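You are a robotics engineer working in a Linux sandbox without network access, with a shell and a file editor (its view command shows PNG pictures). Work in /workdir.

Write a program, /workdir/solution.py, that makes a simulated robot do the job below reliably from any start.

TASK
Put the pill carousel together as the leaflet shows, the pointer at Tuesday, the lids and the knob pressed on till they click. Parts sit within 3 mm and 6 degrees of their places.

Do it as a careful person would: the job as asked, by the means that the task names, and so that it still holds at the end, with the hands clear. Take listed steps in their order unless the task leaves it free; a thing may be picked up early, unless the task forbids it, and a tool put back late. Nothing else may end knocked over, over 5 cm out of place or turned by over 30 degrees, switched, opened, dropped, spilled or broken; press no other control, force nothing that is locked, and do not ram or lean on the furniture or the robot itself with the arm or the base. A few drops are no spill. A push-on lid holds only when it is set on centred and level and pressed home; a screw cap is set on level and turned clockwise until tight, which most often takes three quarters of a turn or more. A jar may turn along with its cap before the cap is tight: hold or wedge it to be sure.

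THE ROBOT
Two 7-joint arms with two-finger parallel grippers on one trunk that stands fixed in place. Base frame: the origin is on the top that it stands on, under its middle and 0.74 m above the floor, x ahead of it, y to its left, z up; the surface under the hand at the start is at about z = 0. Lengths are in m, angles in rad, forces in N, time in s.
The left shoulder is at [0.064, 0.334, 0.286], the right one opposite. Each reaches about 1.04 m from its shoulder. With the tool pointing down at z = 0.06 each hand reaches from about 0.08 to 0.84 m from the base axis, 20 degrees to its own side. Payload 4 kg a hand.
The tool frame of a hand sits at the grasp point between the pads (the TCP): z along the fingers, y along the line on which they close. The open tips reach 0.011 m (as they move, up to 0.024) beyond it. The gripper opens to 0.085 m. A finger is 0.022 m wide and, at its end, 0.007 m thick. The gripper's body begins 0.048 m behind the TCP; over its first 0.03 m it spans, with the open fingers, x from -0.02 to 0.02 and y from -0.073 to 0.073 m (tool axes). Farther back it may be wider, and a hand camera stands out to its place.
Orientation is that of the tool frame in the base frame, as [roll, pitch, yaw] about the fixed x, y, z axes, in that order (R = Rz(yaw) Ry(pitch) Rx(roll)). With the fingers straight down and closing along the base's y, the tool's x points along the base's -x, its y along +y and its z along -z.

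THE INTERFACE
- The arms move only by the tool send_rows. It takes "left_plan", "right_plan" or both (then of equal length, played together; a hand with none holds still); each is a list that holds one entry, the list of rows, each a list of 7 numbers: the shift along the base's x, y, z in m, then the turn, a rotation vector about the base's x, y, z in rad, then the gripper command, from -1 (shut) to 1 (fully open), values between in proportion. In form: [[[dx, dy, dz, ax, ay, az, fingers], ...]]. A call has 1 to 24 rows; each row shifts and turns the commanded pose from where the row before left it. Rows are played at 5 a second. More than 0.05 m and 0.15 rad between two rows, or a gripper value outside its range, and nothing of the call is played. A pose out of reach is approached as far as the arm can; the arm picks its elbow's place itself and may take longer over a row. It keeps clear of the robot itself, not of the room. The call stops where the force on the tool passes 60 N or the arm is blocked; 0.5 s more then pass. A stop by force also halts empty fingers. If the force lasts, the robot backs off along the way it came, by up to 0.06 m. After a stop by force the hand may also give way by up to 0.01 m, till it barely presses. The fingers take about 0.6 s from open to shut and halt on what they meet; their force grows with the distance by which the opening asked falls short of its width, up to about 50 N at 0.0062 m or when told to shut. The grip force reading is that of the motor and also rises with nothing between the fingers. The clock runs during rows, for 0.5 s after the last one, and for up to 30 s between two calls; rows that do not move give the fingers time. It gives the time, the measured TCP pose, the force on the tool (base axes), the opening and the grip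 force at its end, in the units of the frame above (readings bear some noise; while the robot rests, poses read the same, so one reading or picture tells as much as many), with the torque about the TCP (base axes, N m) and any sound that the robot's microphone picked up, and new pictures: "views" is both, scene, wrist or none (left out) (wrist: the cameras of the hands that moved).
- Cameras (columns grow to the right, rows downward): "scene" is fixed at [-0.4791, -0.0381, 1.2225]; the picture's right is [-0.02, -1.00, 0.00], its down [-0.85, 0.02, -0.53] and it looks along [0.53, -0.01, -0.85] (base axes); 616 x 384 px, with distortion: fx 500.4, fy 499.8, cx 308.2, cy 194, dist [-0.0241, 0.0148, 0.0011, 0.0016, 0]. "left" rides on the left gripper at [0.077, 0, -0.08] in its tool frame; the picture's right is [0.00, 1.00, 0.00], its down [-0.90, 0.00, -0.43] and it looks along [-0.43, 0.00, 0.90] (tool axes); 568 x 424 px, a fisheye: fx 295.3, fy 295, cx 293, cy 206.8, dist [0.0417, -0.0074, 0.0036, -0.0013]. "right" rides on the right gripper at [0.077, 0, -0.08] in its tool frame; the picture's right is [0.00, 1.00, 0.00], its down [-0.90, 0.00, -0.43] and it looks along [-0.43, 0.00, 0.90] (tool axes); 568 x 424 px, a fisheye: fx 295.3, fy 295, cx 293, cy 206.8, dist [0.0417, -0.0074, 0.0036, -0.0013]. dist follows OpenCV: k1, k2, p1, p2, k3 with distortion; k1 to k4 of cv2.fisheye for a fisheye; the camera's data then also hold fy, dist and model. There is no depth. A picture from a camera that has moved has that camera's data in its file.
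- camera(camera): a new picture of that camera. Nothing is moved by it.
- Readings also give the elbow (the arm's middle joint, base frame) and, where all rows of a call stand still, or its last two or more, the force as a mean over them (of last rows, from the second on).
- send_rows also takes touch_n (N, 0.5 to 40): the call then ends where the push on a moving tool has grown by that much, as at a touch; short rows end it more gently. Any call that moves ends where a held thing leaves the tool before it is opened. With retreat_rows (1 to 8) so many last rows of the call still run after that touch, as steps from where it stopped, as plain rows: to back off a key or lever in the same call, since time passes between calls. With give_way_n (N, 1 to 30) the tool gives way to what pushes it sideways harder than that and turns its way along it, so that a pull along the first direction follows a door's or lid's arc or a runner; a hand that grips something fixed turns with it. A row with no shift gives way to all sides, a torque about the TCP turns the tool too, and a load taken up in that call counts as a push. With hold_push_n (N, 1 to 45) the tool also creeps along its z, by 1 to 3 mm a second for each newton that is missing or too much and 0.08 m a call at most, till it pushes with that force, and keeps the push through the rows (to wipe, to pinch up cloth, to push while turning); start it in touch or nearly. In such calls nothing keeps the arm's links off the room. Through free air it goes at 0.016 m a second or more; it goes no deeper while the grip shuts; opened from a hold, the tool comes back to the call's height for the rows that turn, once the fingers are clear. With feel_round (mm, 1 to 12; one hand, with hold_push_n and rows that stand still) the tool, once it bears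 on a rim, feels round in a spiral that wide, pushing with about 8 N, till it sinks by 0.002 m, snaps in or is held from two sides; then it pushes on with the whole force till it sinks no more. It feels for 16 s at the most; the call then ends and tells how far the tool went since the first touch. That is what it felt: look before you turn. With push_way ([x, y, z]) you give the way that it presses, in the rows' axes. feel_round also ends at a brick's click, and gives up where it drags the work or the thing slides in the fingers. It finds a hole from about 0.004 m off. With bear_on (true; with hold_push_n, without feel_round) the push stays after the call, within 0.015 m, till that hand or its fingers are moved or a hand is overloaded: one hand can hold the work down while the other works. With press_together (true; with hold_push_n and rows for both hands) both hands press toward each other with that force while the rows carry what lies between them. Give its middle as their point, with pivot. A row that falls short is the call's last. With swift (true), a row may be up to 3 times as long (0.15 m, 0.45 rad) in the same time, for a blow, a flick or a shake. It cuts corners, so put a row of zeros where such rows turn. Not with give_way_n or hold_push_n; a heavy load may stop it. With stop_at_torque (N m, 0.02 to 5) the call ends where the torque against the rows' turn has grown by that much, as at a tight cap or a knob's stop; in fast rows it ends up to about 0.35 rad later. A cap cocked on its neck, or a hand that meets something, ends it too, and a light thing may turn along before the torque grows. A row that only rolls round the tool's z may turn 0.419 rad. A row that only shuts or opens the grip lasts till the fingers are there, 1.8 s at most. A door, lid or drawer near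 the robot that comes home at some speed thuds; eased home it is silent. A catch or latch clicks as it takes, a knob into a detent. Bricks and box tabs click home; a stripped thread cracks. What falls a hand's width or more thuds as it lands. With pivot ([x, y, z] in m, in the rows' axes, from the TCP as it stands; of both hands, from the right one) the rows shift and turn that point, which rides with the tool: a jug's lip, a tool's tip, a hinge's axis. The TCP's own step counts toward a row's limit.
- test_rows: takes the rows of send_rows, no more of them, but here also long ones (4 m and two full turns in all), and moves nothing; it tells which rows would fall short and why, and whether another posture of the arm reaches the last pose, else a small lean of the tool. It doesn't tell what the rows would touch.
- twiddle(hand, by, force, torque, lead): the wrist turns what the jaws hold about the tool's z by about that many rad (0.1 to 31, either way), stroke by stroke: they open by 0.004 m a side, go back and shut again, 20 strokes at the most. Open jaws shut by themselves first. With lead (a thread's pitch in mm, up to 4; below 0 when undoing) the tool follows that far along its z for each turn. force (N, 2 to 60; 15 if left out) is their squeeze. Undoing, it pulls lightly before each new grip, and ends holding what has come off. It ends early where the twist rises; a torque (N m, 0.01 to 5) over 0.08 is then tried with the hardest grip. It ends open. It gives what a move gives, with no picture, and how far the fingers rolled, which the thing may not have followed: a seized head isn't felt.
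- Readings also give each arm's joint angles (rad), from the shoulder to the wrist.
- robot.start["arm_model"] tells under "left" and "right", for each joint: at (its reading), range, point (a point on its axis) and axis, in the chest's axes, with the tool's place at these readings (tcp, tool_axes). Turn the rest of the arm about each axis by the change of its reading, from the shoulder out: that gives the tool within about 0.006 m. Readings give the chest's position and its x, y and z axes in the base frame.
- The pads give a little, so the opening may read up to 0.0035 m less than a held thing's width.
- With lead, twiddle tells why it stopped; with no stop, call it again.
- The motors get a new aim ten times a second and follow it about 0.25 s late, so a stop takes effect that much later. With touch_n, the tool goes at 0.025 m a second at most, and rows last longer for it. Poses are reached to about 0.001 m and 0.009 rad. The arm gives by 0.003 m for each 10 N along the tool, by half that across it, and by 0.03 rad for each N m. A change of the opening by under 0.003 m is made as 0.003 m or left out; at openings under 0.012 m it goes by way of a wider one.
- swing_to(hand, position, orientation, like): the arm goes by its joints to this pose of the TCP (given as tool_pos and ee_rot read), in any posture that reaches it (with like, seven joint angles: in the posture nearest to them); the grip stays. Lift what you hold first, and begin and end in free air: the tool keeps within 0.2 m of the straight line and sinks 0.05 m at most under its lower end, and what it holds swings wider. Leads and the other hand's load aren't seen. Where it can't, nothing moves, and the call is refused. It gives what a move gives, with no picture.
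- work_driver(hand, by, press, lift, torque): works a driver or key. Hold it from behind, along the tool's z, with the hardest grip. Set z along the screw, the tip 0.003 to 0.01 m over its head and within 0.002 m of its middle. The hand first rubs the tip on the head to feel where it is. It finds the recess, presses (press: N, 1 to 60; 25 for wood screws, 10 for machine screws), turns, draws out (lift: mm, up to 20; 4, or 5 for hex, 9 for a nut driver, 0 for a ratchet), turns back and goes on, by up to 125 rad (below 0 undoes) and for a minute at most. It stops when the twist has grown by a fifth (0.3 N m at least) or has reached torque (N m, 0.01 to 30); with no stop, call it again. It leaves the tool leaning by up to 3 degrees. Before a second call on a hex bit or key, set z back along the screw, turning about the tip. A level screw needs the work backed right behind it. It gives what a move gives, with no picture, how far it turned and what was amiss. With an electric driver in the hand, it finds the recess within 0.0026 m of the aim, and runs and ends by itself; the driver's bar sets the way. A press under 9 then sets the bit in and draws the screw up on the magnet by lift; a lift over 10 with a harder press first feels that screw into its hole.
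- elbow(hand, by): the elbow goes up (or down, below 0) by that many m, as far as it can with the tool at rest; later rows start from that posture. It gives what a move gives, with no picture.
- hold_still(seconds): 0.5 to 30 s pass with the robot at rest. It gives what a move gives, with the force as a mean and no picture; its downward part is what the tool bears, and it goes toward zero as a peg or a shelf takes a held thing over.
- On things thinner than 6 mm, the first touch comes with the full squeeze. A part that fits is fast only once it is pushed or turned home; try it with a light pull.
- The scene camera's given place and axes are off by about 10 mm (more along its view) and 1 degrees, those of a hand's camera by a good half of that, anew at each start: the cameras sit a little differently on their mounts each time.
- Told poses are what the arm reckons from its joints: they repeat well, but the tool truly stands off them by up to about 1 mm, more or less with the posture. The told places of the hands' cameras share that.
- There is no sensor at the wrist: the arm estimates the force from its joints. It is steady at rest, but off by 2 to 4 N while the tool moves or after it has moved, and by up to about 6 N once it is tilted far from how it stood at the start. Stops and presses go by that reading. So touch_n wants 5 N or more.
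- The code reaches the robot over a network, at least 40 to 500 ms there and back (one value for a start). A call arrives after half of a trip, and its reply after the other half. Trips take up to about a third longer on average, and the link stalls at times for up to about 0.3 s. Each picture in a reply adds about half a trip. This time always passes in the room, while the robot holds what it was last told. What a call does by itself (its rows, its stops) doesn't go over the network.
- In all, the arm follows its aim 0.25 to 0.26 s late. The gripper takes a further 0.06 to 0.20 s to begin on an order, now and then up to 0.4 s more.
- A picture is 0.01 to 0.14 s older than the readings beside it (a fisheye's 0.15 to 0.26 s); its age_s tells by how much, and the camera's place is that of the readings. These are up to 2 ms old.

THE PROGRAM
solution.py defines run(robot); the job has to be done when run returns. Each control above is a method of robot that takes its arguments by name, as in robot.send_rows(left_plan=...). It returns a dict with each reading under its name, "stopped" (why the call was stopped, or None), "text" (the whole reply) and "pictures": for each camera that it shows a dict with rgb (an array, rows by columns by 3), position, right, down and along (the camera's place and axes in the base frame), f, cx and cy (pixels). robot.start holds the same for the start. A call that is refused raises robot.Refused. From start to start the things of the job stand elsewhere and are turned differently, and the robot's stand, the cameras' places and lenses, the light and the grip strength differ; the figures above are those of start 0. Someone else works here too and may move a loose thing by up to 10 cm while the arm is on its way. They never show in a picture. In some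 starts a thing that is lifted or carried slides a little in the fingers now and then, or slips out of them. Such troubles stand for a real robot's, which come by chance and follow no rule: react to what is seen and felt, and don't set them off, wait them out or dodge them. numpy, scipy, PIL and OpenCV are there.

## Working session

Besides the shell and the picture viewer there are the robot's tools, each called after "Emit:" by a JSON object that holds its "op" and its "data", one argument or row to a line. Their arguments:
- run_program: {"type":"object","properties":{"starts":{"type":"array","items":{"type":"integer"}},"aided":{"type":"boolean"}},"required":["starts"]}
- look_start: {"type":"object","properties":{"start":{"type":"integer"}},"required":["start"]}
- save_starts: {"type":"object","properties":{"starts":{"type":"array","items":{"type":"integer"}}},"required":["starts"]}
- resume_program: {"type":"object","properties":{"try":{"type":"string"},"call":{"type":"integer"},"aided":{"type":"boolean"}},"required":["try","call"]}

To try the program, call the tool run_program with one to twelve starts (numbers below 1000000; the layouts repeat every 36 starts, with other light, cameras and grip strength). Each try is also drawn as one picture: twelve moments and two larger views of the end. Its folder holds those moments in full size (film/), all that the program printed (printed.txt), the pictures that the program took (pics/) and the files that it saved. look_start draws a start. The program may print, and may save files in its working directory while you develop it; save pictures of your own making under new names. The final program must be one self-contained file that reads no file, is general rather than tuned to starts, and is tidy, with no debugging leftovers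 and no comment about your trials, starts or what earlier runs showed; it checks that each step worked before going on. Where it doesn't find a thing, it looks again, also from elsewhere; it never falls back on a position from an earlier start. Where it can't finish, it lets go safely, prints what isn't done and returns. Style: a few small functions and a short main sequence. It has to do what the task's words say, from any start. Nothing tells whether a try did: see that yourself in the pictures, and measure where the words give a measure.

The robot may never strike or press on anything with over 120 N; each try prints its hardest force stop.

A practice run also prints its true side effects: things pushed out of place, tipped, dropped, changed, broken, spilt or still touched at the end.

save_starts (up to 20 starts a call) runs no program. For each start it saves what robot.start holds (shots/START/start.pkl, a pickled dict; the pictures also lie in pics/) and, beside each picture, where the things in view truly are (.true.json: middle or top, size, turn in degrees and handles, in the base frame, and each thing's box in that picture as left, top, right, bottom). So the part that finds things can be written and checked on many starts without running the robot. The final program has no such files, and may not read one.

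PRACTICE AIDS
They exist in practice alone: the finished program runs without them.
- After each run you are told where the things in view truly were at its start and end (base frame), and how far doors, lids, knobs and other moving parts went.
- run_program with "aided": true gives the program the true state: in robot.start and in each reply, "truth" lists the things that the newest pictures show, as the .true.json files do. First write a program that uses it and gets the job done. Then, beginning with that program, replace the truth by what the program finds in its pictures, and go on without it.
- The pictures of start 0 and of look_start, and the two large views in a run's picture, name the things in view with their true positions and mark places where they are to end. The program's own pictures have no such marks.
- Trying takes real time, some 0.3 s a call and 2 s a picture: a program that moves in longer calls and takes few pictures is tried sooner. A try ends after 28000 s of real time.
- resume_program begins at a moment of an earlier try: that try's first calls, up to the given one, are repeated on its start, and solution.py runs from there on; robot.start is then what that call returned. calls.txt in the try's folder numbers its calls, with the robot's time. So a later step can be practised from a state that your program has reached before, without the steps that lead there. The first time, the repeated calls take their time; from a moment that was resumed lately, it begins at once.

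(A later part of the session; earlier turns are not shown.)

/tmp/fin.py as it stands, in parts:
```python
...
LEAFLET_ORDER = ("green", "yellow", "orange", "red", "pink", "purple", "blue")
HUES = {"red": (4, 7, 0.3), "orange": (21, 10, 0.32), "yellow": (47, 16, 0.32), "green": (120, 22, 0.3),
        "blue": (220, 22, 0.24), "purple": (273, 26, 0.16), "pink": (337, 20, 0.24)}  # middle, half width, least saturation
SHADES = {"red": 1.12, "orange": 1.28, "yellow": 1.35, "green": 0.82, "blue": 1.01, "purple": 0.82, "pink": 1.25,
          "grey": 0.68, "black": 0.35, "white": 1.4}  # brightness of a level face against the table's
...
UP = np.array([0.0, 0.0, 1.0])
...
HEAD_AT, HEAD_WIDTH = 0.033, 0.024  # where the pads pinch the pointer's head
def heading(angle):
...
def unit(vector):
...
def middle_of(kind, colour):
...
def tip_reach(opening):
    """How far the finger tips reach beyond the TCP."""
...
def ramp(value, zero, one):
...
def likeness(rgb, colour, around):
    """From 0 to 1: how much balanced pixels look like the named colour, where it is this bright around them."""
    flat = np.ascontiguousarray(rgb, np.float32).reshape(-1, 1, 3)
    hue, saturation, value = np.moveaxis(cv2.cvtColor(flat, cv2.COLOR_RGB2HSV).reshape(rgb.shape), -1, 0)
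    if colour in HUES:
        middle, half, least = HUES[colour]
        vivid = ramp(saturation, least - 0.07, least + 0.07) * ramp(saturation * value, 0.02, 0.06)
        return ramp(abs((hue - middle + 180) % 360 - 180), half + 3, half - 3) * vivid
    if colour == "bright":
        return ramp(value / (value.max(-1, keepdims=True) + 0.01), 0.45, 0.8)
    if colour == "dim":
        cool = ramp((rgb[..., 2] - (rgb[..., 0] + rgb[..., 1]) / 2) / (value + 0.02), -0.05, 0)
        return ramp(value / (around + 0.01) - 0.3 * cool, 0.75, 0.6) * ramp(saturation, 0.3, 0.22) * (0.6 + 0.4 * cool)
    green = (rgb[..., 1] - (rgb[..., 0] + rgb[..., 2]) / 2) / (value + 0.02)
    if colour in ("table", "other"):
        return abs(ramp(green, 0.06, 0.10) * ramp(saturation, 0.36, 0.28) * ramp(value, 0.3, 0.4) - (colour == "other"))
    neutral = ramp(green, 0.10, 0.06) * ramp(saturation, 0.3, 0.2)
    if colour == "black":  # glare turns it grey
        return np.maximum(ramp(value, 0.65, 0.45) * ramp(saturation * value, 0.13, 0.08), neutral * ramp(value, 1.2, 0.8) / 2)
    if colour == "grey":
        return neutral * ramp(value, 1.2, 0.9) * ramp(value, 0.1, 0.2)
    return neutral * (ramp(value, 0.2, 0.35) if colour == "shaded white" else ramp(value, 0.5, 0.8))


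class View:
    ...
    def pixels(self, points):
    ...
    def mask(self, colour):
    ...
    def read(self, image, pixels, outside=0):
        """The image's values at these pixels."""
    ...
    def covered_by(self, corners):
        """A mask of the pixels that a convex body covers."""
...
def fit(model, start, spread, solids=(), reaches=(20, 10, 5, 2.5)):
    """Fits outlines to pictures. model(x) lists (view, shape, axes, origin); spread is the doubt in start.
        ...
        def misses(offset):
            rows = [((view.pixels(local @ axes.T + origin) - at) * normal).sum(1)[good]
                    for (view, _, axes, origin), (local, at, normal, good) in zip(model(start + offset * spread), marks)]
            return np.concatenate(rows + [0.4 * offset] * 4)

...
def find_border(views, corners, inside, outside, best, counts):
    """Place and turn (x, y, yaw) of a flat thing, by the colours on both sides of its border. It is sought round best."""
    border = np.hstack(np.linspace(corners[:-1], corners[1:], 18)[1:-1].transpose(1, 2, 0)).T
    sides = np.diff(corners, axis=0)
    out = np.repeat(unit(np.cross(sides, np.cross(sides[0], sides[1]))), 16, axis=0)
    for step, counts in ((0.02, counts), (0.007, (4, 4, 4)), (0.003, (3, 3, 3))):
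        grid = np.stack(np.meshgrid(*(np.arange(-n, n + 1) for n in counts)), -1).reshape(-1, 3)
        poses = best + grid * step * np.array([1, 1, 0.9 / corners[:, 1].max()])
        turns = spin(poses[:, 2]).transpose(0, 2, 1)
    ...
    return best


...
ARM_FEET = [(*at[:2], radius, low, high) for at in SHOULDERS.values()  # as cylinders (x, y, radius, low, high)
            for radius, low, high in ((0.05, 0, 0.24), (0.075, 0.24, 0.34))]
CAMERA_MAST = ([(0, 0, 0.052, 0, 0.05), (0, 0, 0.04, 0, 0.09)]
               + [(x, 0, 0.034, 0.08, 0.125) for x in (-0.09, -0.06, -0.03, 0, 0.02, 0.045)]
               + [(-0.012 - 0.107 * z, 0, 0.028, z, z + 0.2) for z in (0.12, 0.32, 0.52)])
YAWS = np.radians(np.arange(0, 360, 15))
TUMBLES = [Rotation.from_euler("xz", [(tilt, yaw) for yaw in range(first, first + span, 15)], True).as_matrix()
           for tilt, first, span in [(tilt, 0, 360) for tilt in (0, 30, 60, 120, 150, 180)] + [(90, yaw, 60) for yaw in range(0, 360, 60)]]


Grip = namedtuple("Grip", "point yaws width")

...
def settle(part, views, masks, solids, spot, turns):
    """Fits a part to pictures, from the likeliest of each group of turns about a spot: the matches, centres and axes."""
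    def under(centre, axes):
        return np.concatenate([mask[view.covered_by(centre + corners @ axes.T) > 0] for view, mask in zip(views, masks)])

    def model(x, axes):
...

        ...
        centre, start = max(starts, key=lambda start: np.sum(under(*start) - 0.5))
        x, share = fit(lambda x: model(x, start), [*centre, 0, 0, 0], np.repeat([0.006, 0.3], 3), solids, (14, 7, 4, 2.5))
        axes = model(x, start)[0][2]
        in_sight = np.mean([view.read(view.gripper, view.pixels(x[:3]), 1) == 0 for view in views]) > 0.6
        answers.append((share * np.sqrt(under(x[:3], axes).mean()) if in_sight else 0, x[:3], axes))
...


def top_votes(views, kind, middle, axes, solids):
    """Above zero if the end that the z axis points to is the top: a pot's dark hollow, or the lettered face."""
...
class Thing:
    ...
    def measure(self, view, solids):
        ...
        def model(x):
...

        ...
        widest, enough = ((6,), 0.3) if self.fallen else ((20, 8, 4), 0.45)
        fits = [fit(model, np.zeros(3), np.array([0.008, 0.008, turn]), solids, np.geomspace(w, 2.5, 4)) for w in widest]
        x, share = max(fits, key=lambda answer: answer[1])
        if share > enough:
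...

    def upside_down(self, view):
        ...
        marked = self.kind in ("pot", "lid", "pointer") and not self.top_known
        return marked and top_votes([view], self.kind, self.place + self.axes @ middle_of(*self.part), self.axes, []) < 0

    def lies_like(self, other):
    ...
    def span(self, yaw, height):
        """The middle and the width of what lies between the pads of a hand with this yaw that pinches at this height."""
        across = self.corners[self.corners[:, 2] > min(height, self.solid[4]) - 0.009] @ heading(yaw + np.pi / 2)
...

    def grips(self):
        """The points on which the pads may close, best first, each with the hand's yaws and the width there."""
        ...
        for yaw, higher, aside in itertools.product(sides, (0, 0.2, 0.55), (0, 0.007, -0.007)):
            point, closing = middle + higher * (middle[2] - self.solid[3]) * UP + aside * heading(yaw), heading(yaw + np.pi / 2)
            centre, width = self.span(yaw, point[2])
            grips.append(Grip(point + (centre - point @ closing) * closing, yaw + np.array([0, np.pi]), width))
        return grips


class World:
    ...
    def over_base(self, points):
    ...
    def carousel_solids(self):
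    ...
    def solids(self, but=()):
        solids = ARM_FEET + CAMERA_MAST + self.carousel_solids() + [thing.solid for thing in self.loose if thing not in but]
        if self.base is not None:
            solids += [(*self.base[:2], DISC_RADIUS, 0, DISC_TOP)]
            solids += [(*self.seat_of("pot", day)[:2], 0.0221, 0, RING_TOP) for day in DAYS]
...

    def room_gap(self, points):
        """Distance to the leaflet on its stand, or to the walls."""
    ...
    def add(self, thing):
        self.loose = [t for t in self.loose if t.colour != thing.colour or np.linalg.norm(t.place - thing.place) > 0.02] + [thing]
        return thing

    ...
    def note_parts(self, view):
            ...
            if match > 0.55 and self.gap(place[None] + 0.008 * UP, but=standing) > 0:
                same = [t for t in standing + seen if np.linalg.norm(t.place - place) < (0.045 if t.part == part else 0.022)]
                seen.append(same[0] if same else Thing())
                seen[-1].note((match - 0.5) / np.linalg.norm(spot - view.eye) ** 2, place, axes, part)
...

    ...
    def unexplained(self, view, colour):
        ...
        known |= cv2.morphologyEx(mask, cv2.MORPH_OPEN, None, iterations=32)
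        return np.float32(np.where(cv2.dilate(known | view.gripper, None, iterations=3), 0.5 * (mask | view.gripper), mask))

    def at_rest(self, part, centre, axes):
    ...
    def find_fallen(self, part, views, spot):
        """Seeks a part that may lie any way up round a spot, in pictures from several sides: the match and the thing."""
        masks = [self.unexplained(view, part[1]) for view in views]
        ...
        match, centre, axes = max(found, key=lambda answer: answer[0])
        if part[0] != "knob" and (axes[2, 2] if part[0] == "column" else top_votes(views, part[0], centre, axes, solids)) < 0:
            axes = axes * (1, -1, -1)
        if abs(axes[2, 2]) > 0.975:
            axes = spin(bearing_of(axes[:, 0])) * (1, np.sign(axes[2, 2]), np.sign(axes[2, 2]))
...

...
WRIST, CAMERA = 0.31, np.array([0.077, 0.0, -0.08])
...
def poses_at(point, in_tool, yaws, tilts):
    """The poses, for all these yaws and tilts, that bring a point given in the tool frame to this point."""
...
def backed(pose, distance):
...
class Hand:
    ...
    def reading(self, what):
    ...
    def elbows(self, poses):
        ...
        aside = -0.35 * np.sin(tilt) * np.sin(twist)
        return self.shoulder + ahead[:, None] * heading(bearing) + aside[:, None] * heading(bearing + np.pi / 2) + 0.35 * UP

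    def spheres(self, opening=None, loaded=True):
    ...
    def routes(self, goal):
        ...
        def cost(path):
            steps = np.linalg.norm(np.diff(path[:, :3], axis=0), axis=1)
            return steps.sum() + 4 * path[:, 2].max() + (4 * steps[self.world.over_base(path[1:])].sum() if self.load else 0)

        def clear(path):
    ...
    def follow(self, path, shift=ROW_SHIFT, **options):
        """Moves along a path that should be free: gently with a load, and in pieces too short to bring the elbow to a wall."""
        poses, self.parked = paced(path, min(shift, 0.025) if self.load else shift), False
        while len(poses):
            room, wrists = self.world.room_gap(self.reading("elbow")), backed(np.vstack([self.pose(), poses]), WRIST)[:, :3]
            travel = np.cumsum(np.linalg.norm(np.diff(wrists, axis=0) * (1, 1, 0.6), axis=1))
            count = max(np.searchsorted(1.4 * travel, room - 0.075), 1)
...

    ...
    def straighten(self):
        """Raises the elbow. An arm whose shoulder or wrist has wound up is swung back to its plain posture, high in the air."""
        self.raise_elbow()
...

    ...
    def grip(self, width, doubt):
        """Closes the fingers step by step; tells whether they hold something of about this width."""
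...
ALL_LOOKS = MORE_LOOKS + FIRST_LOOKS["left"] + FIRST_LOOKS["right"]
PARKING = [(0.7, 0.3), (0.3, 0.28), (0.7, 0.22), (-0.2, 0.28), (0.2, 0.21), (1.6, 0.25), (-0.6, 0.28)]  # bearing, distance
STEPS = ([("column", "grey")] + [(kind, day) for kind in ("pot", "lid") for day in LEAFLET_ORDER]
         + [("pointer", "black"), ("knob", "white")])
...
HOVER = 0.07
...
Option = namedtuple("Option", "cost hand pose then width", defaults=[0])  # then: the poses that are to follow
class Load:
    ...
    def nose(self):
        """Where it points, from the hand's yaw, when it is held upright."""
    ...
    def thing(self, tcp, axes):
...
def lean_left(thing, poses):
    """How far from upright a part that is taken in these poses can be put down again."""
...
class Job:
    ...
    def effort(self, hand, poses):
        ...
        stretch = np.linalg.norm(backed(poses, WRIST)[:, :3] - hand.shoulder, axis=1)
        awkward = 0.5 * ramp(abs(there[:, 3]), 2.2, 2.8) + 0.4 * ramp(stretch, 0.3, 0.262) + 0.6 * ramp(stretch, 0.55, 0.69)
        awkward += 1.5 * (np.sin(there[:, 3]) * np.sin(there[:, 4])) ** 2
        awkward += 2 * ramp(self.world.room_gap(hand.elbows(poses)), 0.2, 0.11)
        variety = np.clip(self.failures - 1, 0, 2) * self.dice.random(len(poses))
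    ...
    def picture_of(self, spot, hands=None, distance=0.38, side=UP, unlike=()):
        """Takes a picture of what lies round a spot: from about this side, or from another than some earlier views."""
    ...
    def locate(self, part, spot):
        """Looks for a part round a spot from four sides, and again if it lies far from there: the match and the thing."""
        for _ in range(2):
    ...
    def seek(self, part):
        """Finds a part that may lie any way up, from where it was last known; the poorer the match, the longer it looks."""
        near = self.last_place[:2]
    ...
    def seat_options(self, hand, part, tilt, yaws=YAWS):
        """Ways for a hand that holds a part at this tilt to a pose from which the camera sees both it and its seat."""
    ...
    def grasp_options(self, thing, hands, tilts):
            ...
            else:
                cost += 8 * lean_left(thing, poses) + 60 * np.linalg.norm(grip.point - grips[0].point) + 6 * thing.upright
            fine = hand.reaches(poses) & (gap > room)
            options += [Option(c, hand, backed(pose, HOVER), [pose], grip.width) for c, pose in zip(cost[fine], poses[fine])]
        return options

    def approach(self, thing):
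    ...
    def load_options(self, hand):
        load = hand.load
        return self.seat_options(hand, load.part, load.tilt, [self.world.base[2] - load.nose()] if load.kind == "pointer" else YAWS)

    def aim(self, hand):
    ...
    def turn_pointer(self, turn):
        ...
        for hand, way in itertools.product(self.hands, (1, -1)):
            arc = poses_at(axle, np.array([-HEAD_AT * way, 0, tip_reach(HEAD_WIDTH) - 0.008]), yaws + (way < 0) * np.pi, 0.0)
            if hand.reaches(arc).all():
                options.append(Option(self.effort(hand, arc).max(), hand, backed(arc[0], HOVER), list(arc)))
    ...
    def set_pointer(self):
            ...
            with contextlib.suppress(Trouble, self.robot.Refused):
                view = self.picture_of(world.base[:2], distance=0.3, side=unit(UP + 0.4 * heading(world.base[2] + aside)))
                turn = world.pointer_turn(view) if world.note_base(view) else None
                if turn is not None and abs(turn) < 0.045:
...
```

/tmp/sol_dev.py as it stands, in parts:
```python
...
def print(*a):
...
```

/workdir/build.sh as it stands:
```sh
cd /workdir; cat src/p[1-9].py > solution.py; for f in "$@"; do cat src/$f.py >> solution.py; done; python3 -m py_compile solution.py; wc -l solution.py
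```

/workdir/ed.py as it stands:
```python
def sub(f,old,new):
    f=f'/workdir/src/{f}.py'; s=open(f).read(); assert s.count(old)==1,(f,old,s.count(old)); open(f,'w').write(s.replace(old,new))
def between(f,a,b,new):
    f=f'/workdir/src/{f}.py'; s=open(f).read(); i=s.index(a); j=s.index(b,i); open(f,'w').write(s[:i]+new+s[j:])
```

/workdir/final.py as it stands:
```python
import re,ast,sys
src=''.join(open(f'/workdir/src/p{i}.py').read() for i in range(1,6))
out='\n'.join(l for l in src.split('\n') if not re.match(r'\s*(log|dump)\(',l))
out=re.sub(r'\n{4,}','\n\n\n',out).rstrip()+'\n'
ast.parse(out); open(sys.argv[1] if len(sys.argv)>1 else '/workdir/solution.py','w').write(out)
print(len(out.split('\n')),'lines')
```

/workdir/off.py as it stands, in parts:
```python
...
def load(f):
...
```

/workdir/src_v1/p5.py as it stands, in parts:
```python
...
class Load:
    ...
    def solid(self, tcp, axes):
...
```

```bash
cd /workdir && cat > e3.py <<'E'
exec(open('ed.py').read())
sub('p1','''HUES = {"red": (4, 7, 0.3), "orange": (21, 10, 0.32), "yellow": (47, 16, 0.32), "green": (120, 22, 0.3),
        "blue": (220, 22, 0.24), "purple": (273, 26, 0.16), "pink": (337, 20, 0.24)}  # middle, half width, least saturation
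''','''HUES = {  # middle, half width, least saturation
    "red": (4, 7, 0.3), "orange": (21, 10, 0.32), "yellow": (47, 16, 0.32), "green": (120, 22, 0.3),
    "blue": (220, 22, 0.24), "purple": (273, 26, 0.16), "pink": (337, 20, 0.24)}
''')
sub('p2','''    if colour == "black":  # glare turns it grey
        return np.maximum(ramp(value, 0.65, 0.45) * ramp(saturation * value, 0.13, 0.08), neutral * ramp(value, 1.2, 0.8) / 2)
''','''    if colour == "black":
        in_glare = neutral * ramp(value, 1.2, 0.8) / 2
        return np.maximum(ramp(value, 0.65, 0.45) * ramp(saturation * value, 0.13, 0.08), in_glare)
''')
sub('p2','''            rows = [((view.pixels(local @ axes.T + origin) - at) * normal).sum(1)[good]
                    for (view, _, axes, origin), (local, at, normal, good) in zip(model(start + offset * spread), marks)]
''','''            pairs = zip(model(start + offset * spread), marks)
            rows = [((view.pixels(local @ axes.T + origin) - at) * normal).sum(1)[good]
                    for (view, _, axes, origin), (local, at, normal, good) in pairs]
''')
sub('p2','''"""Place and turn (x, y, yaw) of a flat thing, by the colours on both sides of its border. It is sought round best."""''',
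 '''"""Place and turn (x, y, yaw) of a flat thing near best, by the colours on both sides of its border."""''')
sub('p3','''TUMBLES = [Rotation.from_euler("xz", [(tilt, yaw) for yaw in range(first, first + span, 15)], True).as_matrix()
           for tilt, first, span in [(tilt, 0, 360) for tilt in (0, 30, 60, 120, 150, 180)] + [(90, yaw, 60) for yaw in range(0, 360, 60)]]


Grip''','''TUMBLES = [Rotation.from_euler("xz", [(tilt, yaw) for yaw in range(first, first + span, 15)], True).as_matrix()
           for tilts, span in (((0, 30, 60, 120, 150, 180), 360), ((90,), 60))
           for tilt in tilts for first in range(0, 360, span)]  # the ways a part may lie, in groups

Grip''')
sub('p3','''"""Fits a part to pictures, from the likeliest of each group of turns about a spot: the matches, centres and axes."""''',
 '''"""Fits a part at a spot to pictures, from the likeliest of each group of turns: matches, centres and axes."""''')
sub('p3','''        return np.concatenate([mask[view.covered_by(centre + corners @ axes.T) > 0] for view, mask in zip(views, masks)])
''','''        body = centre + corners @ axes.T
        return np.concatenate([mask[view.covered_by(body) > 0] for view, mask in zip(views, masks)])
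''')
sub('p3','''        x, share = fit(lambda x: model(x, start), [*centre, 0, 0, 0], np.repeat([0.006, 0.3], 3), solids, (14, 7, 4, 2.5))
''','''        x, share = fit(lambda x: model(x, start), [*centre, 0, 0, 0], np.repeat([0.006, 0.3], 3),
                       solids, (14, 7, 4, 2.5))
''')
sub('p3','''        fits = [fit(model, np.zeros(3), np.array([0.008, 0.008, turn]), solids, np.geomspace(w, 2.5, 4)) for w in widest]
''','''        fits = [fit(model, np.zeros(3), np.array([0.008, 0.008, turn]), solids, np.geomspace(reach, 2.5, 4))
                for reach in widest]
''')
sub('p3','''        return marked and top_votes([view], self.kind, self.place + self.axes @ middle_of(*self.part), self.axes, []) < 0
''','''        middle = self.place + self.axes @ middle_of(*self.part)
        return marked and top_votes([view], self.kind, middle, self.axes, []) < 0
''')
sub('p3','''"""The middle and the width of what lies between the pads of a hand with this yaw that pinches at this height."""''',
 '''"""The middle and the width of what lies between pads that pinch at this height with this yaw."""''')
sub('p3','''            point, closing = middle + higher * (middle[2] - self.solid[3]) * UP + aside * heading(yaw), heading(yaw + np.pi / 2)
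            centre, width = self.span(yaw, point[2])
''','''            point = middle + higher * (middle[2] - self.solid[3]) * UP + aside * heading(yaw)
            (centre, width), closing = self.span(yaw, point[2]), heading(yaw + np.pi / 2)
''')
sub('p3','''        solids = ARM_FEET + CAMERA_MAST + self.carousel_solids() + [thing.solid for thing in self.loose if thing not in but]
''','''        solids = ARM_FEET + CAMERA_MAST + self.carousel_solids()
        solids += [thing.solid for thing in self.loose if thing not in but]
''')
sub('p3','''        self.loose = [t for t in self.loose if t.colour != thing.colour or np.linalg.norm(t.place - thing.place) > 0.02] + [thing]
''','''        others = [t for t in self.loose if t.colour != thing.colour or np.linalg.norm(t.place - thing.place) > 0.02]
        self.loose = others + [thing]
''')
sub('p3','''                same = [t for t in standing + seen if np.linalg.norm(t.place - place) < (0.045 if t.part == part else 0.022)]
''','''                same = [thing for thing in standing + seen
                        if np.linalg.norm(thing.place - place) < (0.045 if thing.part == part else 0.022)]
''')
sub('p3','''        return np.float32(np.where(cv2.dilate(known | view.gripper, None, iterations=3), 0.5 * (mask | view.gripper), mask))
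''','''        known = cv2.dilate(known | view.gripper, None, iterations=3)
        return np.float32(np.where(known, 0.5 * (mask | view.gripper), mask))
''')
sub('p3','''"""Seeks a part that may lie any way up round a spot, in pictures from several sides: the match and the thing."""''',
 '''"""Seeks a part that may lie any way up round a spot, in several pictures: the match and the thing."""''')
sub('p3','''        if part[0] != "knob" and (axes[2, 2] if part[0] == "column" else top_votes(views, part[0], centre, axes, solids)) < 0:
            axes = axes * (1, -1, -1)
''','''        if part[0] != "knob":  # the outlines of the others do not tell top from foot
            right_way = axes[2, 2] if part[0] == "column" else top_votes(views, part[0], centre, axes, solids)
            axes = axes * (1, -1, -1) if right_way < 0 else axes
''')
sub('p4','''        return self.shoulder + ahead[:, None] * heading(bearing) + aside[:, None] * heading(bearing + np.pi / 2) + 0.35 * UP
''','''        flat = ahead[:, None] * heading(bearing) + aside[:, None] * heading(bearing + np.pi / 2)
        return self.shoulder + flat + 0.35 * UP
''')
sub('p4','''            return steps.sum() + 4 * path[:, 2].max() + (4 * steps[self.world.over_base(path[1:])].sum() if self.load else 0)
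''','''            over_base = steps[self.world.over_base(path[1:])].sum() if self.load else 0
            return steps.sum() + 4 * path[:, 2].max() + 4 * over_base
''')
sub('p4','''"""Moves along a path that should be free: gently with a load, and in pieces too short to bring the elbow to a wall."""''',
 '''"""Moves along a free path: gently with a load, and in pieces too short to bring the elbow to a wall."""''')
sub('p4','''            room, wrists = self.world.room_gap(self.reading("elbow")), backed(np.vstack([self.pose(), poses]), WRIST)[:, :3]
''','''            room = self.world.room_gap(self.reading("elbow"))
            wrists = backed(np.vstack([self.pose(), poses]), WRIST)[:, :3]
''')
sub('p4','''"""Raises the elbow. An arm whose shoulder or wrist has wound up is swung back to its plain posture, high in the air."""''',
 '''"""Raises the elbow. An arm whose shoulder or wrist has wound up is swung back, high in the air."""''')
sub('p5','''PARKING = [(0.7, 0.3), (0.3, 0.28), (0.7, 0.22), (-0.2, 0.28), (0.2, 0.21), (1.6, 0.25), (-0.6, 0.28)]  # bearing, distance
''','''PARKING = [  # the wrist's bearing and distance from the shoulder
    (0.7, 0.3), (0.3, 0.28), (0.7, 0.22), (-0.2, 0.28), (0.2, 0.21), (1.6, 0.25), (-0.6, 0.28)]
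''')
sub('p5','''        awkward = 0.5 * ramp(abs(there[:, 3]), 2.2, 2.8) + 0.4 * ramp(stretch, 0.3, 0.262) + 0.6 * ramp(stretch, 0.55, 0.69)
        awkward += 1.5 * (np.sin(there[:, 3]) * np.sin(there[:, 4])) ** 2
''','''        awkward = 0.4 * ramp(stretch, 0.3, 0.262) + 0.6 * ramp(stretch, 0.55, 0.69)
        awkward += 0.5 * ramp(abs(there[:, 3]), 2.2, 2.8) + 1.5 * (np.sin(there[:, 3]) * np.sin(there[:, 4])) ** 2
''')
sub('p5','''"""Looks for a part round a spot from four sides, and again if it lies far from there: the match and the thing."""''',
 '''"""Looks for a part round a spot from four sides, anew if it lies far off: the match and the thing."""''')
sub('p5','''"""Finds a part that may lie any way up, from where it was last known; the poorer the match, the longer it looks."""''',
 '''"""Finds a part that may lie any way up, beginning where it last was; a poor match makes it look on."""''')
sub('p5','''                cost += 8 * lean_left(thing, poses) + 60 * np.linalg.norm(grip.point - grips[0].point) + 6 * thing.upright
''','''                cost += 8 * lean_left(thing, poses) + 60 * np.linalg.norm(grip.point - grips[0].point)
                cost += 6 * thing.upright
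''')
sub('p5','''            options += [Option(c, hand, backed(pose, HOVER), [pose], grip.width) for c, pose in zip(cost[fine], poses[fine])]
''','''            options += [Option(c, hand, backed(pose, HOVER), [pose], grip.width)
                        for c, pose in zip(cost[fine], poses[fine])]
''')
sub('p5','''        return self.seat_options(hand, load.part, load.tilt, [self.world.base[2] - load.nose()] if load.kind == "pointer" else YAWS)
''','''        yaws = [self.world.base[2] - load.nose()] if load.kind == "pointer" else YAWS
        return self.seat_options(hand, load.part, load.tilt, yaws)
''')
sub('p5','''            arc = poses_at(axle, np.array([-HEAD_AT * way, 0, tip_reach(HEAD_WIDTH) - 0.008]), yaws + (way < 0) * np.pi, 0.0)
''','''            in_tool = np.array([-HEAD_AT * way, 0, tip_reach(HEAD_WIDTH) - 0.008])
            arc = poses_at(axle, in_tool, yaws + (way < 0) * np.pi, 0.0)
''')
sub('p5','''                view = self.picture_of(world.base[:2], distance=0.3, side=unit(UP + 0.4 * heading(world.base[2] + aside)))
''','''                side = unit(UP + 0.4 * heading(world.base[2] + aside))
                view = self.picture_of(world.base[:2], distance=0.3, side=side)
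''')
E
cp -r src /tmp/src_before; python3 e3.py && python3 final.py /tmp/fin.py; awk 'length>120{print FNR": "$0}' /tmp/fin.py
cat > unused.py <<'E'
import ast,sys
t=ast.parse(open(sys.argv[1]).read())
loads={n.id for n in ast.walk(t) if isinstance(n,ast.Name) and isinstance(n.ctx,ast.Load)}
attrs={n.attr for n in ast.walk(t) if isinstance(n,ast.Attribute) and isinstance(n.ctx,ast.Load)}
import builtins
stores={n.id for n in ast.walk(t) if isinstance(n,ast.Name) and isinstance(n.ctx,ast.Store)}|{n.name for n in ast.walk(t) if isinstance(n,(ast.FunctionDef,ast.ClassDef))}|{n.arg for n in ast.walk(t) if isinstance(n,ast.arg)}|{(a.asname or a.name) for n in ast.walk(t) if isinstance(n,(ast.Import,ast.ImportFrom)) for a in n.names}|{n.name for n in ast.walk(t) if isinstance(n,ast.ExceptHandler)}
print('undefined',loads-stores-set(dir(builtins)))
for f in ast.walk(t):
    if isinstance(f,ast.FunctionDef):
        L={n.id for n in ast.walk(f) if isinstance(n,ast.Name) and isinstance(n.ctx,ast.Load)}
        S={n.id for n in ast.walk(f) if isinstance(n,ast.Name) and isinstance(n.ctx,ast.Store)}|{a.arg for a in f.args.args}
        if S-L-{'_','self'}: print(f.name,'unused',S-L-{'_','self'})
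        if f.name not in loads|attrs and not f.name.startswith('__'): print('never called',f.name)
for n in t.body:
    if isinstance(n,ast.Assign):
        for x in ast.walk(n):
            if isinstance(x,ast.Name) and isinstance(x.ctx,ast.Store) and x.id not in loads: print('unused global',x.id)
    if isinstance(n,(ast.Import,ast.ImportFrom)):
        for a in n.names:
            if (a.asname or a.name) not in loads: print('unused import',a.name)
print('attrs never read',{n.attr for n in ast.walk(t) if isinstance(n,ast.Attribute) and isinstance(n.ctx,ast.Store)}-attrs)
E
python3 unused.py /tmp/fin.py
python3 - <<'E'
import numpy as np
from scipy.spatial.transform import Rotation
old=[Rotation.from_euler("xz", [(tilt, yaw) for yaw in range(first, first + span, 15)], True).as_matrix() for tilt, first, span in [(tilt, 0, 360) for tilt in (0, 30, 60, 120, 150, 180)] + [(90, yaw, 60) for yaw in range(0, 360, 60)]]
g={}; exec(open('/tmp/fin.py').read(),g); print(len(old)==len(g['TUMBLES']) and all(np.allclose(a,b) for a,b in zip(old,g['TUMBLES'])))
E
```

```text
1551 lines
undefined set()
attrs never read set()
True
```

```bash
cd /workdir && cat src/exp.py && sh build.sh dev exp
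```

```text
# ---- injected slips
_X = {"left": None, "rng": None, "count": {}}
_take = Job.take
def _exp_take(self, thing):
    _X["rng"] = rng = _X["rng"] or np.random.default_rng(int(1e4 * self.robot.start["left_tool_pos"][0]) + EXP_SEED)
    p = EXP_P[thing.kind] * (_X["count"].get(thing.part, 0) < 1)
    _X["left"] = int(rng.integers(1, 34)) if rng.random() < p else None
    return _take(self, thing)
Job.take = _exp_take
_send = Hand.send
def _exp_send(self, rows=(), still=0, **options):
    rows = list(rows)
    if self.load is None or _X["left"] is None or not rows or "touch_n" in options:
        return _send(self, rows, still, **options)
    if len(rows) < _X["left"]:
        _X["left"] -= len(rows)
        return _send(self, rows, still, **options)
    k, _X["left"] = _X["left"] - 1, None
    _X["count"][self.load.part] = 1
    wide = self.finger_order() + 2 * 0.011 / 0.085
    _send(self, [r if i < k else r[:6] + [wide] for i, r in enumerate(rows[:k + 3])] + [[0.0] * 6 + [wide]])
    reply = _send(self, still=3)
    log("DROP", self.load.part, self.pose(), np.linalg.norm(self.pose()[:2] - self.world.base[:2]))
    self.replies[:] = [dict(reply, stopped="the held thing left the tool")]
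    return self.replies[-1]
Hand.send = _exp_send
EXP_SEED, EXP_P = 1, dict(column=0.8, pot=0.2, lid=0.25, pointer=0.9, knob=0.95)
1671 solution.py
```

Emit:
{"op": "run_program", "data": {
  "starts": [72,73,74,75,76,77,78,79],
  "aided": true
}}

```text
start 72: the program ran to its end; ended at 1746 s after 998 calls; force stops 0; side effects: none; picture: runs/027_start72/film.png
truly, at the start (base frame, m): carousel base middle [0.245, -0.128, 0.04], turned 37.0 degrees; red pill pot middle [0.184, 0.295, 0.021], turned 140.0 degrees; orange pill pot middle [0.01, -0.201, 0.021], turned 167.0 degrees; yellow pill pot middle [-0.094, -0.016, 0.021], turned 45.0 degrees; green pill pot middle [0.213, 0.118, 0.021], turned -120.0 degrees; blue pill pot middle [0.119, 0.235, 0.021], turned -94.0 degrees; purple pill pot middle [0.178, 0.2, 0.021], turned 148.0 degrees; pink pill pot middle [0.056, 0.097, 0.021], turned 32.0 degrees; grey column middle [0.154, 0.066, 0.023], turned 88.0 degrees; black pointer middle [0.696, -0.306, 0.005], turned 102.0 degrees; red lid middle [0.392, -0.44, 0.006], turned 129.0 degrees; orange lid middle [0.477, -0.204, 0.006], turned -49.0 degrees; yellow lid middle [0.394, -0.262, 0.006], turned 37.0 degrees; green lid middle [0.588, -0.359, 0.006], turned 5.0 degrees; blue lid middle [0.16, -0.311, 0.006], turned 58.0 degrees; purple lid middle [0.575, -0.209, 0.006], turned -45.0 degrees
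truly, at the end (base frame, m): carousel base middle [0.245, -0.128, 0.04], turned 37.0 degrees; red pill pot middle [0.287, -0.077, 0.037], turned 50.0 degrees; orange pill pot middle [0.31, -0.13, 0.037], turned -169.0 degrees; yellow pill pot middle [0.285, -0.18, 0.037], turned 31.0 degrees; green pill pot middle [0.229, -0.191, 0.037], turned -135.0 degrees; blue pill pot middle [0.185, -0.154, 0.037], turned 11.0 degrees; purple pill pot middle [0.187, -0.097, 0.037], turned 134.0 degrees; pink pill pot middle [0.232, -0.063, 0.037], turned 18.0 degrees; grey column middle [0.245, -0.128, 0.039], turned 112.0 degrees; black pointer middle [0.254, -0.14, 0.067], turned 36.0 degrees; red lid middle [0.287, -0.077, 0.056], turned -125.0 degrees; orange lid middle [0.31, -0.13, 0.056], turned -34.0 degrees; yellow lid middle [0.285, -0.18, 0.056], turned -12.0 degrees; green lid middle [0.229, -0.191, 0.056], turned 170.0 degrees; blue lid middle [0.185, -0.154, 0.056], turned 133.0 degrees; purple lid middle [0.187, -0.097, 0.056], turned -91.0 degrees
real 1824 cpu 176

start 73: the program ran to its end; ended at 1176 s after 784 calls; force stops 0; side effects: none; picture: runs/027_start73/film.png
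truly, at the start (base frame, m): carousel base middle [0.234, 0.04, 0.04], turned -124.0 degrees; red pill pot middle [0.462, 0.137, 0.021], turned -93.0 degrees; orange pill pot middle [0.099, 0.243, 0.021], turned -28.0 degrees; yellow pill pot middle [0.196, 0.286, 0.021], turned 162.0 degrees; green pill pot middle [0.286, 0.236, 0.021], turned 67.0 degrees; blue pill pot middle [0.404, 0.418, 0.021], turned 74.0 degrees; purple pill pot middle [0.477, 0.357, 0.021], turned 22.0 degrees; pink pill pot middle [0.152, 0.376, 0.021], turned 77.0 degrees; grey column middle [0.376, 0.225, 0.023], turned -116.0 degrees; black pointer middle [0.483, -0.277, 0.005], turned 104.0 degrees; red lid middle [0.18, -0.266, 0.006], turned -179.0 degrees; orange lid middle [0.449, -0.104, 0.006], turned -50.0 degrees; yellow lid middle [0.335, -0.179, 0.006], turned -80.0 degrees; green lid middle [0.374, -0.393, 0.006], turned 140.0 degrees; blue lid middle [0.205, -0.16, 0.006], turned -92.0 degrees; purple lid middle [0.406, -0.252, 0.006], turned -87.0 degrees
truly, at the end (base frame, m): carousel base middle [0.234, 0.04, 0.04], turned -124.0 degrees; red pill pot middle [0.21, -0.02, 0.037], turned -154.0 degrees; orange pill pot middle [0.171, 0.021, 0.037], turned 47.0 degrees; yellow pill pot middle [0.179, 0.077, 0.037], turned 132.0 degrees; green pill pot middle [0.229, 0.106, 0.037], turned 68.0 degrees; blue pill pot middle [0.283, 0.085, 0.037], turned 17.0 degrees; purple pill pot middle [0.299, 0.03, 0.037], turned -54.0 degrees; pink pill pot middle [0.267, -0.017, 0.037], turned -14.0 degrees; grey column middle [0.234, 0.04, 0.039], turned -164.0 degrees; black pointer middle [0.221, 0.049, 0.067], turned -124.0 degrees; red lid middle [0.21, -0.02, 0.056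], turned -164.0 degrees; orange lid middle [0.171, 0.021, 0.056], turned -71.0 degrees; yellow lid middle [0.18, 0.077, 0.056], turned -34.0 degrees; green lid middle [0.229, 0.106, 0.056], turned -160.0 degrees; blue lid middle [0.283, 0.085, 0.056], turned -107.0 degrees; purple lid middle [0.299, 0.03, 0.056], turned -43.0 degrees
real 1248 cpu 86

start 74: the program ran to its end; ended at 1240 s after 804 calls; force stops 0; side effects: none; picture: runs/027_start74/film.png
truly, at the start (base frame, m): carousel base middle [0.283, 0.036, 0.04], turned -97.0 degrees; red pill pot middle [0.111, 0.097, 0.021], turned 145.0 degrees; orange pill pot middle [0.438, 0.206, 0.021], turned -58.0 degrees; yellow pill pot middle [0.598, 0.283, 0.021], turned 80.0 degrees; green pill pot middle [0.479, 0.412, 0.021], turned -33.0 degrees; blue pill pot middle [0.459, 0.042, 0.021], turned 86.0 degrees; purple pill pot middle [0.294, 0.426, 0.021], turned -158.0 degrees; pink pill pot middle [0.083, 0.218, 0.021], turned 99.0 degrees; grey column middle [0.291, 0.253, 0.023], turned -160.0 degrees; black pointer middle [0.485, -0.339, 0.005], turned -139.0 degrees; red lid middle [0.131, -0.169, 0.006], turned -81.0 degrees; orange lid middle [0.459, -0.141, 0.006], turned 130.0 degrees; yellow lid middle [0.29, -0.204, 0.006], turned -69.0 degrees; green lid middle [0.467, -0.232, 0.006], turned 112.0 degrees; blue lid middle [0.217, -0.132, 0.006], turned -161.0 degrees; purple lid middle [0.272, -0.29, 0.006], turned -159.0 degrees
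truly, at the end (base frame, m): carousel base middle [0.283, 0.036, 0.04], turned -97.0 degrees; red pill pot middle [0.289, -0.03, 0.037], turned -167.0 degrees; orange pill pot middle [0.236, -0.01, 0.037], turned -105.0 degrees; yellow pill pot middle [0.218, 0.044, 0.037], turned 21.0 degrees; green pill pot middle [0.249, 0.092, 0.037], turned -108.0 degrees; blue pill pot middle [0.306, 0.097, 0.037], turned 83.0 degrees; purple pill pot middle [0.346, 0.056, 0.037], turned 141.0 degrees; pink pill pot middle [0.339, 0.0, 0.037], turned 144.0 degrees; grey column middle [0.283, 0.036, 0.039], turned -175.0 degrees; black pointer middle [0.267, 0.038, 0.067], turned -98.0 degrees; red lid middle [0.289, -0.03, 0.056], turned -21.0 degrees; orange lid middle [0.236, -0.01, 0.056], turned -155.0 degrees; yellow lid middle [0.218, 0.044, 0.056], turned 7.0 degrees; green lid middle [0.249, 0.092, 0.056], turned 158.0 degrees; blue lid middle [0.306, 0.097, 0.056], turned -165.0 degrees; purple lid middle [0.346, 0.056, 0.056], turned -85.0 degrees
real 1325 cpu 120

start 75: the program ran to its end; ended at 1031 s after 615 calls; force stops 0; side effects: none; picture: runs/027_start75/film.png
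truly, at the start (base frame, m): carousel base middle [0.236, 0.017, 0.04], turned -94.0 degrees; red pill pot middle [0.217, 0.401, 0.021], turned 25.0 degrees; orange pill pot middle [0.374, 0.469, 0.021], turned -44.0 degrees; yellow pill pot middle [0.041, 0.237, 0.021], turned -147.0 degrees; green pill pot middle [0.383, 0.187, 0.021], turned -89.0 degrees; blue pill pot middle [0.178, 0.181, 0.021], turned -135.0 degrees; purple pill pot middle [0.476, 0.349, 0.021], turned -88.0 degrees; pink pill pot middle [0.314, 0.191, 0.021], turned -128.0 degrees; grey column middle [0.209, 0.262, 0.023], turned -19.0 degrees; black pointer middle [0.466, -0.287, 0.005], turned 143.0 degrees; red lid middle [0.194, -0.279, 0.006], turned -3.0 degrees; orange lid middle [0.391, -0.153, 0.006], turned -148.0 degrees; yellow lid middle [0.244, -0.164, 0.006], turned 18.0 degrees; green lid middle [0.399, -0.365, 0.006], turned 106.0 degrees; blue lid middle [0.117, -0.176, 0.006], turned 91.0 degrees; purple lid middle [0.363, -0.27, 0.006], turned 91.0 degrees
truly, at the end (base frame, m): carousel base middle [0.237, 0.017, 0.04], turned -94.0 degrees; red pill pot middle [0.247, -0.048, 0.037], turned -65.0 degrees; orange pill pot middle [0.192, -0.032, 0.037], turned -119.0 degrees; yellow pill pot middle [0.17, 0.022, 0.037], turned 92.0 degrees; green pill pot middle [0.199, 0.071, 0.037], turned -74.0 degrees; blue pill pot middle [0.256, 0.081, 0.037], turned -105.0 degrees; purple pill pot middle [0.298, 0.041, 0.037], turned -165.0 degrees; pink pill pot middle [0.295, -0.015, 0.037], turned 172.0 degrees; grey column middle [0.237, 0.017, 0.039], turned -48.0 degrees; black pointer middle [0.221, 0.018, 0.067], turned -94.0 degrees; red lid middle [0.247,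 -0.048, 0.056], turned 42.0 degrees; orange lid middle [0.192, -0.032, 0.057], turned -133.0 degrees; yellow lid middle [0.17, 0.022, 0.056], turned 19.0 degrees; green lid middle [0.199, 0.071, 0.056], turned -133.0 degrees; blue lid middle [0.256, 0.081, 0.056], turned 135.0 degrees; purple lid middle [0.298, 0.041, 0.056], turned 150.0 degrees
real 1121 cpu 60

start 76: the program ran to its end; ended at 1704 s after 1068 calls; force stops 0; side effects: none; picture: runs/027_start76/film.png
truly, at the start (base frame, m): carousel base middle [0.275, 0.135, 0.04], turned -87.0 degrees; red pill pot middle [0.237, 0.323, 0.021], turned 166.0 degrees; orange pill pot middle [0.207, 0.525, 0.021], turned 153.0 degrees; yellow pill pot middle [0.365, 0.404, 0.021], turned 155.0 degrees; green pill pot middle [0.103, 0.171, 0.021], turned 105.0 degrees; blue pill pot middle [0.431, 0.469, 0.021], turned 99.0 degrees; purple pill pot middle [0.163, 0.38, 0.021], turned -168.0 degrees; pink pill pot middle [0.364, 0.509, 0.021], turned -40.0 degrees; grey column middle [0.294, 0.345, 0.023], turned -46.0 degrees; black pointer middle [0.467, -0.244, 0.005], turned 13.0 degrees; red lid middle [0.085, -0.105, 0.006], turned 156.0 degrees; orange lid middle [0.316, -0.1, 0.006], turned -17.0 degrees; yellow lid middle [0.339, -0.027, 0.006], turned -14.0 degrees; green lid middle [0.325, -0.302, 0.006], turned 176.0 degrees; blue lid middle [0.2, -0.035, 0.006], turned 12.0 degrees; purple lid middle [0.426, -0.138, 0.006], turned -33.0 degrees
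truly, at the end (base frame, m): carousel base middle [0.275, 0.135, 0.04], turned -88.0 degrees; red pill pot middle [0.292, 0.071, 0.037], turned 140.0 degrees; orange pill pot middle [0.236, 0.082, 0.037], turned 68.0 degrees; yellow pill pot middle [0.209, 0.132, 0.037], turned 145.0 degrees; green pill pot middle [0.231, 0.184, 0.037], turned 90.0 degrees; blue pill pot middle [0.287, 0.199, 0.037], turned 69.0 degrees; purple pill pot middle [0.333, 0.166, 0.037], turned 115.0 degrees; pink pill pot middle [0.335, 0.109, 0.037], turned -130.0 degrees; grey column middle [0.275, 0.135, 0.039], turned -87.0 degrees; black pointer middle [0.257, 0.149, 0.029], turned 60.0 degrees; red lid middle [0.292, 0.071, 0.056], turned -128.0 degrees; orange lid middle [0.236, 0.082, 0.056], turned -61.0 degrees; yellow lid middle [0.209, 0.132, 0.056], turned 31.0 degrees; green lid middle [0.231, 0.184, 0.056], turned -124.0 degrees; blue lid middle [0.287, 0.199, 0.056], turned 165.0 degrees; purple lid middle [0.333, 0.166, 0.056], turned -4.0 degrees
real 1768 cpu 185

start 77: the program ran to its end; ended at 1443 s after 952 calls; force stops 0; side effects: none; picture: runs/027_start77/film.png
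truly, at the start (base frame, m): carousel base middle [0.3, 0.02, 0.04], turned -90.0 degrees; red pill pot middle [0.092, 0.185, 0.021], turned 152.0 degrees; orange pill pot middle [0.359, 0.347, 0.021], turned 162.0 degrees; yellow pill pot middle [0.456, 0.099, 0.021], turned -159.0 degrees; green pill pot middle [0.402, 0.178, 0.021], turned 161.0 degrees; blue pill pot middle [0.244, 0.295, 0.021], turned -79.0 degrees; purple pill pot middle [0.311, 0.269, 0.021], turned -45.0 degrees; pink pill pot middle [0.173, 0.248, 0.021], turned -149.0 degrees; grey column middle [0.337, 0.169, 0.023], turned -33.0 degrees; black pointer middle [0.453, -0.382, 0.005], turned -159.0 degrees; red lid middle [0.242, -0.31, 0.006], turned 101.0 degrees; orange lid middle [0.417, -0.199, 0.006], turned 19.0 degrees; yellow lid middle [0.313, -0.155, 0.006], turned 139.0 degrees; green lid middle [0.464, -0.281, 0.006], turned -169.0 degrees; blue lid middle [0.227, -0.148, 0.006], turned 34.0 degrees; purple lid middle [0.353, -0.271, 0.006], turned -77.0 degrees
truly, at the end (base frame, m): carousel base middle [0.3, 0.02, 0.04], turned -90.0 degrees; red pill pot middle [0.315, -0.045, 0.037], turned -148.0 degrees; orange pill pot middle [0.259, -0.031, 0.037], turned 72.0 degrees; yellow pill pot middle [0.234, 0.02, 0.037], turned -173.0 degrees; green pill pot middle [0.259, 0.072, 0.037], turned 130.0 degrees; blue pill pot middle [0.315, 0.085, 0.037], turned -138.0 degrees; purple pill pot middle [0.359, 0.048, 0.037], turned -60.0 degrees; pink pill pot middle [0.36, -0.008, 0.037], turned -179.0 degrees; grey column middle [0.3, 0.02, 0.039], turned 84.0 degrees; black pointer middle [0.284, 0.021, 0.067], turned -91.0 degrees; red lid middle [0.315, -0.045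, 0.056], turned 55.0 degrees; orange lid middle [0.259, -0.031, 0.056], turned 110.0 degrees; yellow lid middle [0.234, 0.02, 0.056], turned -103.0 degrees; green lid middle [0.259, 0.072, 0.056], turned -108.0 degrees; blue lid middle [0.315, 0.085, 0.056], turned 169.0 degrees; purple lid middle [0.359, 0.048, 0.056], turned -31.0 degrees
real 1537 cpu 129

start 78: the program ran to its end; ended at 993 s after 658 calls; force stops 0; side effects: none; picture: runs/027_start78/film.png
truly, at the start (base frame, m): carousel base middle [0.251, -0.054, 0.04], turned -99.0 degrees; red pill pot middle [0.41, 0.295, 0.021], turned -151.0 degrees; orange pill pot middle [0.097, 0.143, 0.021], turned -175.0 degrees; yellow pill pot middle [0.444, -0.057, 0.021], turned 34.0 degrees; green pill pot middle [0.409, 0.175, 0.021], turned -144.0 degrees; blue pill pot middle [0.331, 0.342, 0.021], turned 15.0 degrees; purple pill pot middle [0.281, 0.161, 0.021], turned 102.0 degrees; pink pill pot middle [0.426, 0.048, 0.021], turned -30.0 degrees; grey column middle [0.24, 0.272, 0.023], turned 109.0 degrees; black pointer middle [0.538, -0.325, 0.005], turned -165.0 degrees; red lid middle [0.279, -0.288, 0.006], turned 19.0 degrees; orange lid middle [0.435, -0.227, 0.006], turned 44.0 degrees; yellow lid middle [0.325, -0.22, 0.006], turned -90.0 degrees; green lid middle [0.454, -0.394, 0.006], turned -180.0 degrees; blue lid middle [0.155, -0.282, 0.006], turned 50.0 degrees; purple lid middle [0.365, -0.326, 0.006], turned 16.0 degrees
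truly, at the end (base frame, m): carousel base middle [0.251, -0.054, 0.04], turned -99.0 degrees; red pill pot middle [0.256, -0.119, 0.037], turned -151.0 degrees; orange pill pot middle [0.203, -0.099, 0.037], turned 155.0 degrees; yellow pill pot middle [0.187, -0.044, 0.037], turned 20.0 degrees; green pill pot middle [0.219, 0.003, 0.037], turned -129.0 degrees; blue pill pot middle [0.275, 0.007, 0.037], turned -39.0 degrees; purple pill pot middle [0.315, -0.035, 0.037], turned -2.0 degrees; pink pill pot middle [0.306, -0.091, 0.037], turned -61.0 degrees; grey column middle [0.251, -0.054, 0.039], turned 100.0 degrees; black pointer middle [0.236, -0.052, 0.067], turned -96.0 degrees; red lid middle [0.256, -0.119, 0.056], turned 50.0 degrees; orange lid middle [0.203, -0.098, 0.057], turned 45.0 degrees; yellow lid middle [0.187, -0.044, 0.056], turned -90.0 degrees; green lid middle [0.219, 0.003, 0.056], turned 176.0 degrees; blue lid middle [0.275, 0.007, 0.056], turned 24.0 degrees; purple lid middle [0.315, -0.035, 0.056], turned 91.0 degrees
real 1113 cpu 98

start 79: the program ran to its end; ended at 989 s after 669 calls; force stops 0; side effects: none; picture: runs/027_start79/film.png
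truly, at the start (base frame, m): carousel base middle [0.225, 0.04, 0.04], turned 72.0 degrees; red pill pot middle [0.442, 0.334, 0.021], turned 92.0 degrees; orange pill pot middle [0.367, 0.476, 0.021], turned -104.0 degrees; yellow pill pot middle [0.218, 0.398, 0.021], turned -156.0 degrees; green pill pot middle [0.408, 0.051, 0.021], turned -110.0 degrees; blue pill pot middle [0.373, 0.356, 0.021], turned 117.0 degrees; purple pill pot middle [0.414, 0.158, 0.021], turned 161.0 degrees; pink pill pot middle [0.343, 0.265, 0.021], turned -177.0 degrees; grey column middle [0.144, 0.244, 0.023], turned -33.0 degrees; black pointer middle [0.401, -0.363, 0.005], turned 152.0 degrees; red lid middle [0.091, -0.228, 0.006], turned -124.0 degrees; orange lid middle [0.439, -0.232, 0.006], turned -8.0 degrees; yellow lid middle [0.322, -0.208, 0.006], turned -92.0 degrees; green lid middle [0.318, -0.363, 0.006], turned 161.0 degrees; blue lid middle [0.195, -0.162, 0.006], turned -151.0 degrees; purple lid middle [0.317, -0.291, 0.006], turned -104.0 degrees
truly, at the end (base frame, m): carousel base middle [0.225, 0.04, 0.04], turned 72.0 degrees; red pill pot middle [0.232, 0.106, 0.037], turned 76.0 degrees; orange pill pot middle [0.28, 0.076, 0.037], turned 180.0 degrees; yellow pill pot middle [0.288, 0.02, 0.037], turned 116.0 degrees; green pill pot middle [0.249, -0.022, 0.037], turned -95.0 degrees; blue pill pot middle [0.192, -0.017, 0.037], turned 147.0 degrees; grey column middle [0.225, 0.04, 0.039], turned -47.0 degrees; black pointer middle [0.241, 0.035, 0.067], turned 72.0 degrees; red lid middle [0.232, 0.106, 0.056], turned -168.0 degrees; orange lid middle [0.28, 0.076, 0.056], turned 82.0 degrees; yellow lid middle [0.288, 0.02, 0.056],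 turned -2.0 degrees; green lid middle [0.249, -0.022, 0.056], turned -93.0 degrees; blue lid middle [0.192, -0.017, 0.056], turned -136.0 degrees; purple lid middle [0.16, 0.03, 0.056], turned -178.0 degrees; pink lid middle [0.178, 0.085, 0.056], turned -42.0 degrees; white knob middle [0.225, 0.04, 0.084], turned -82.0 degrees
real 1086 cpu 101
```

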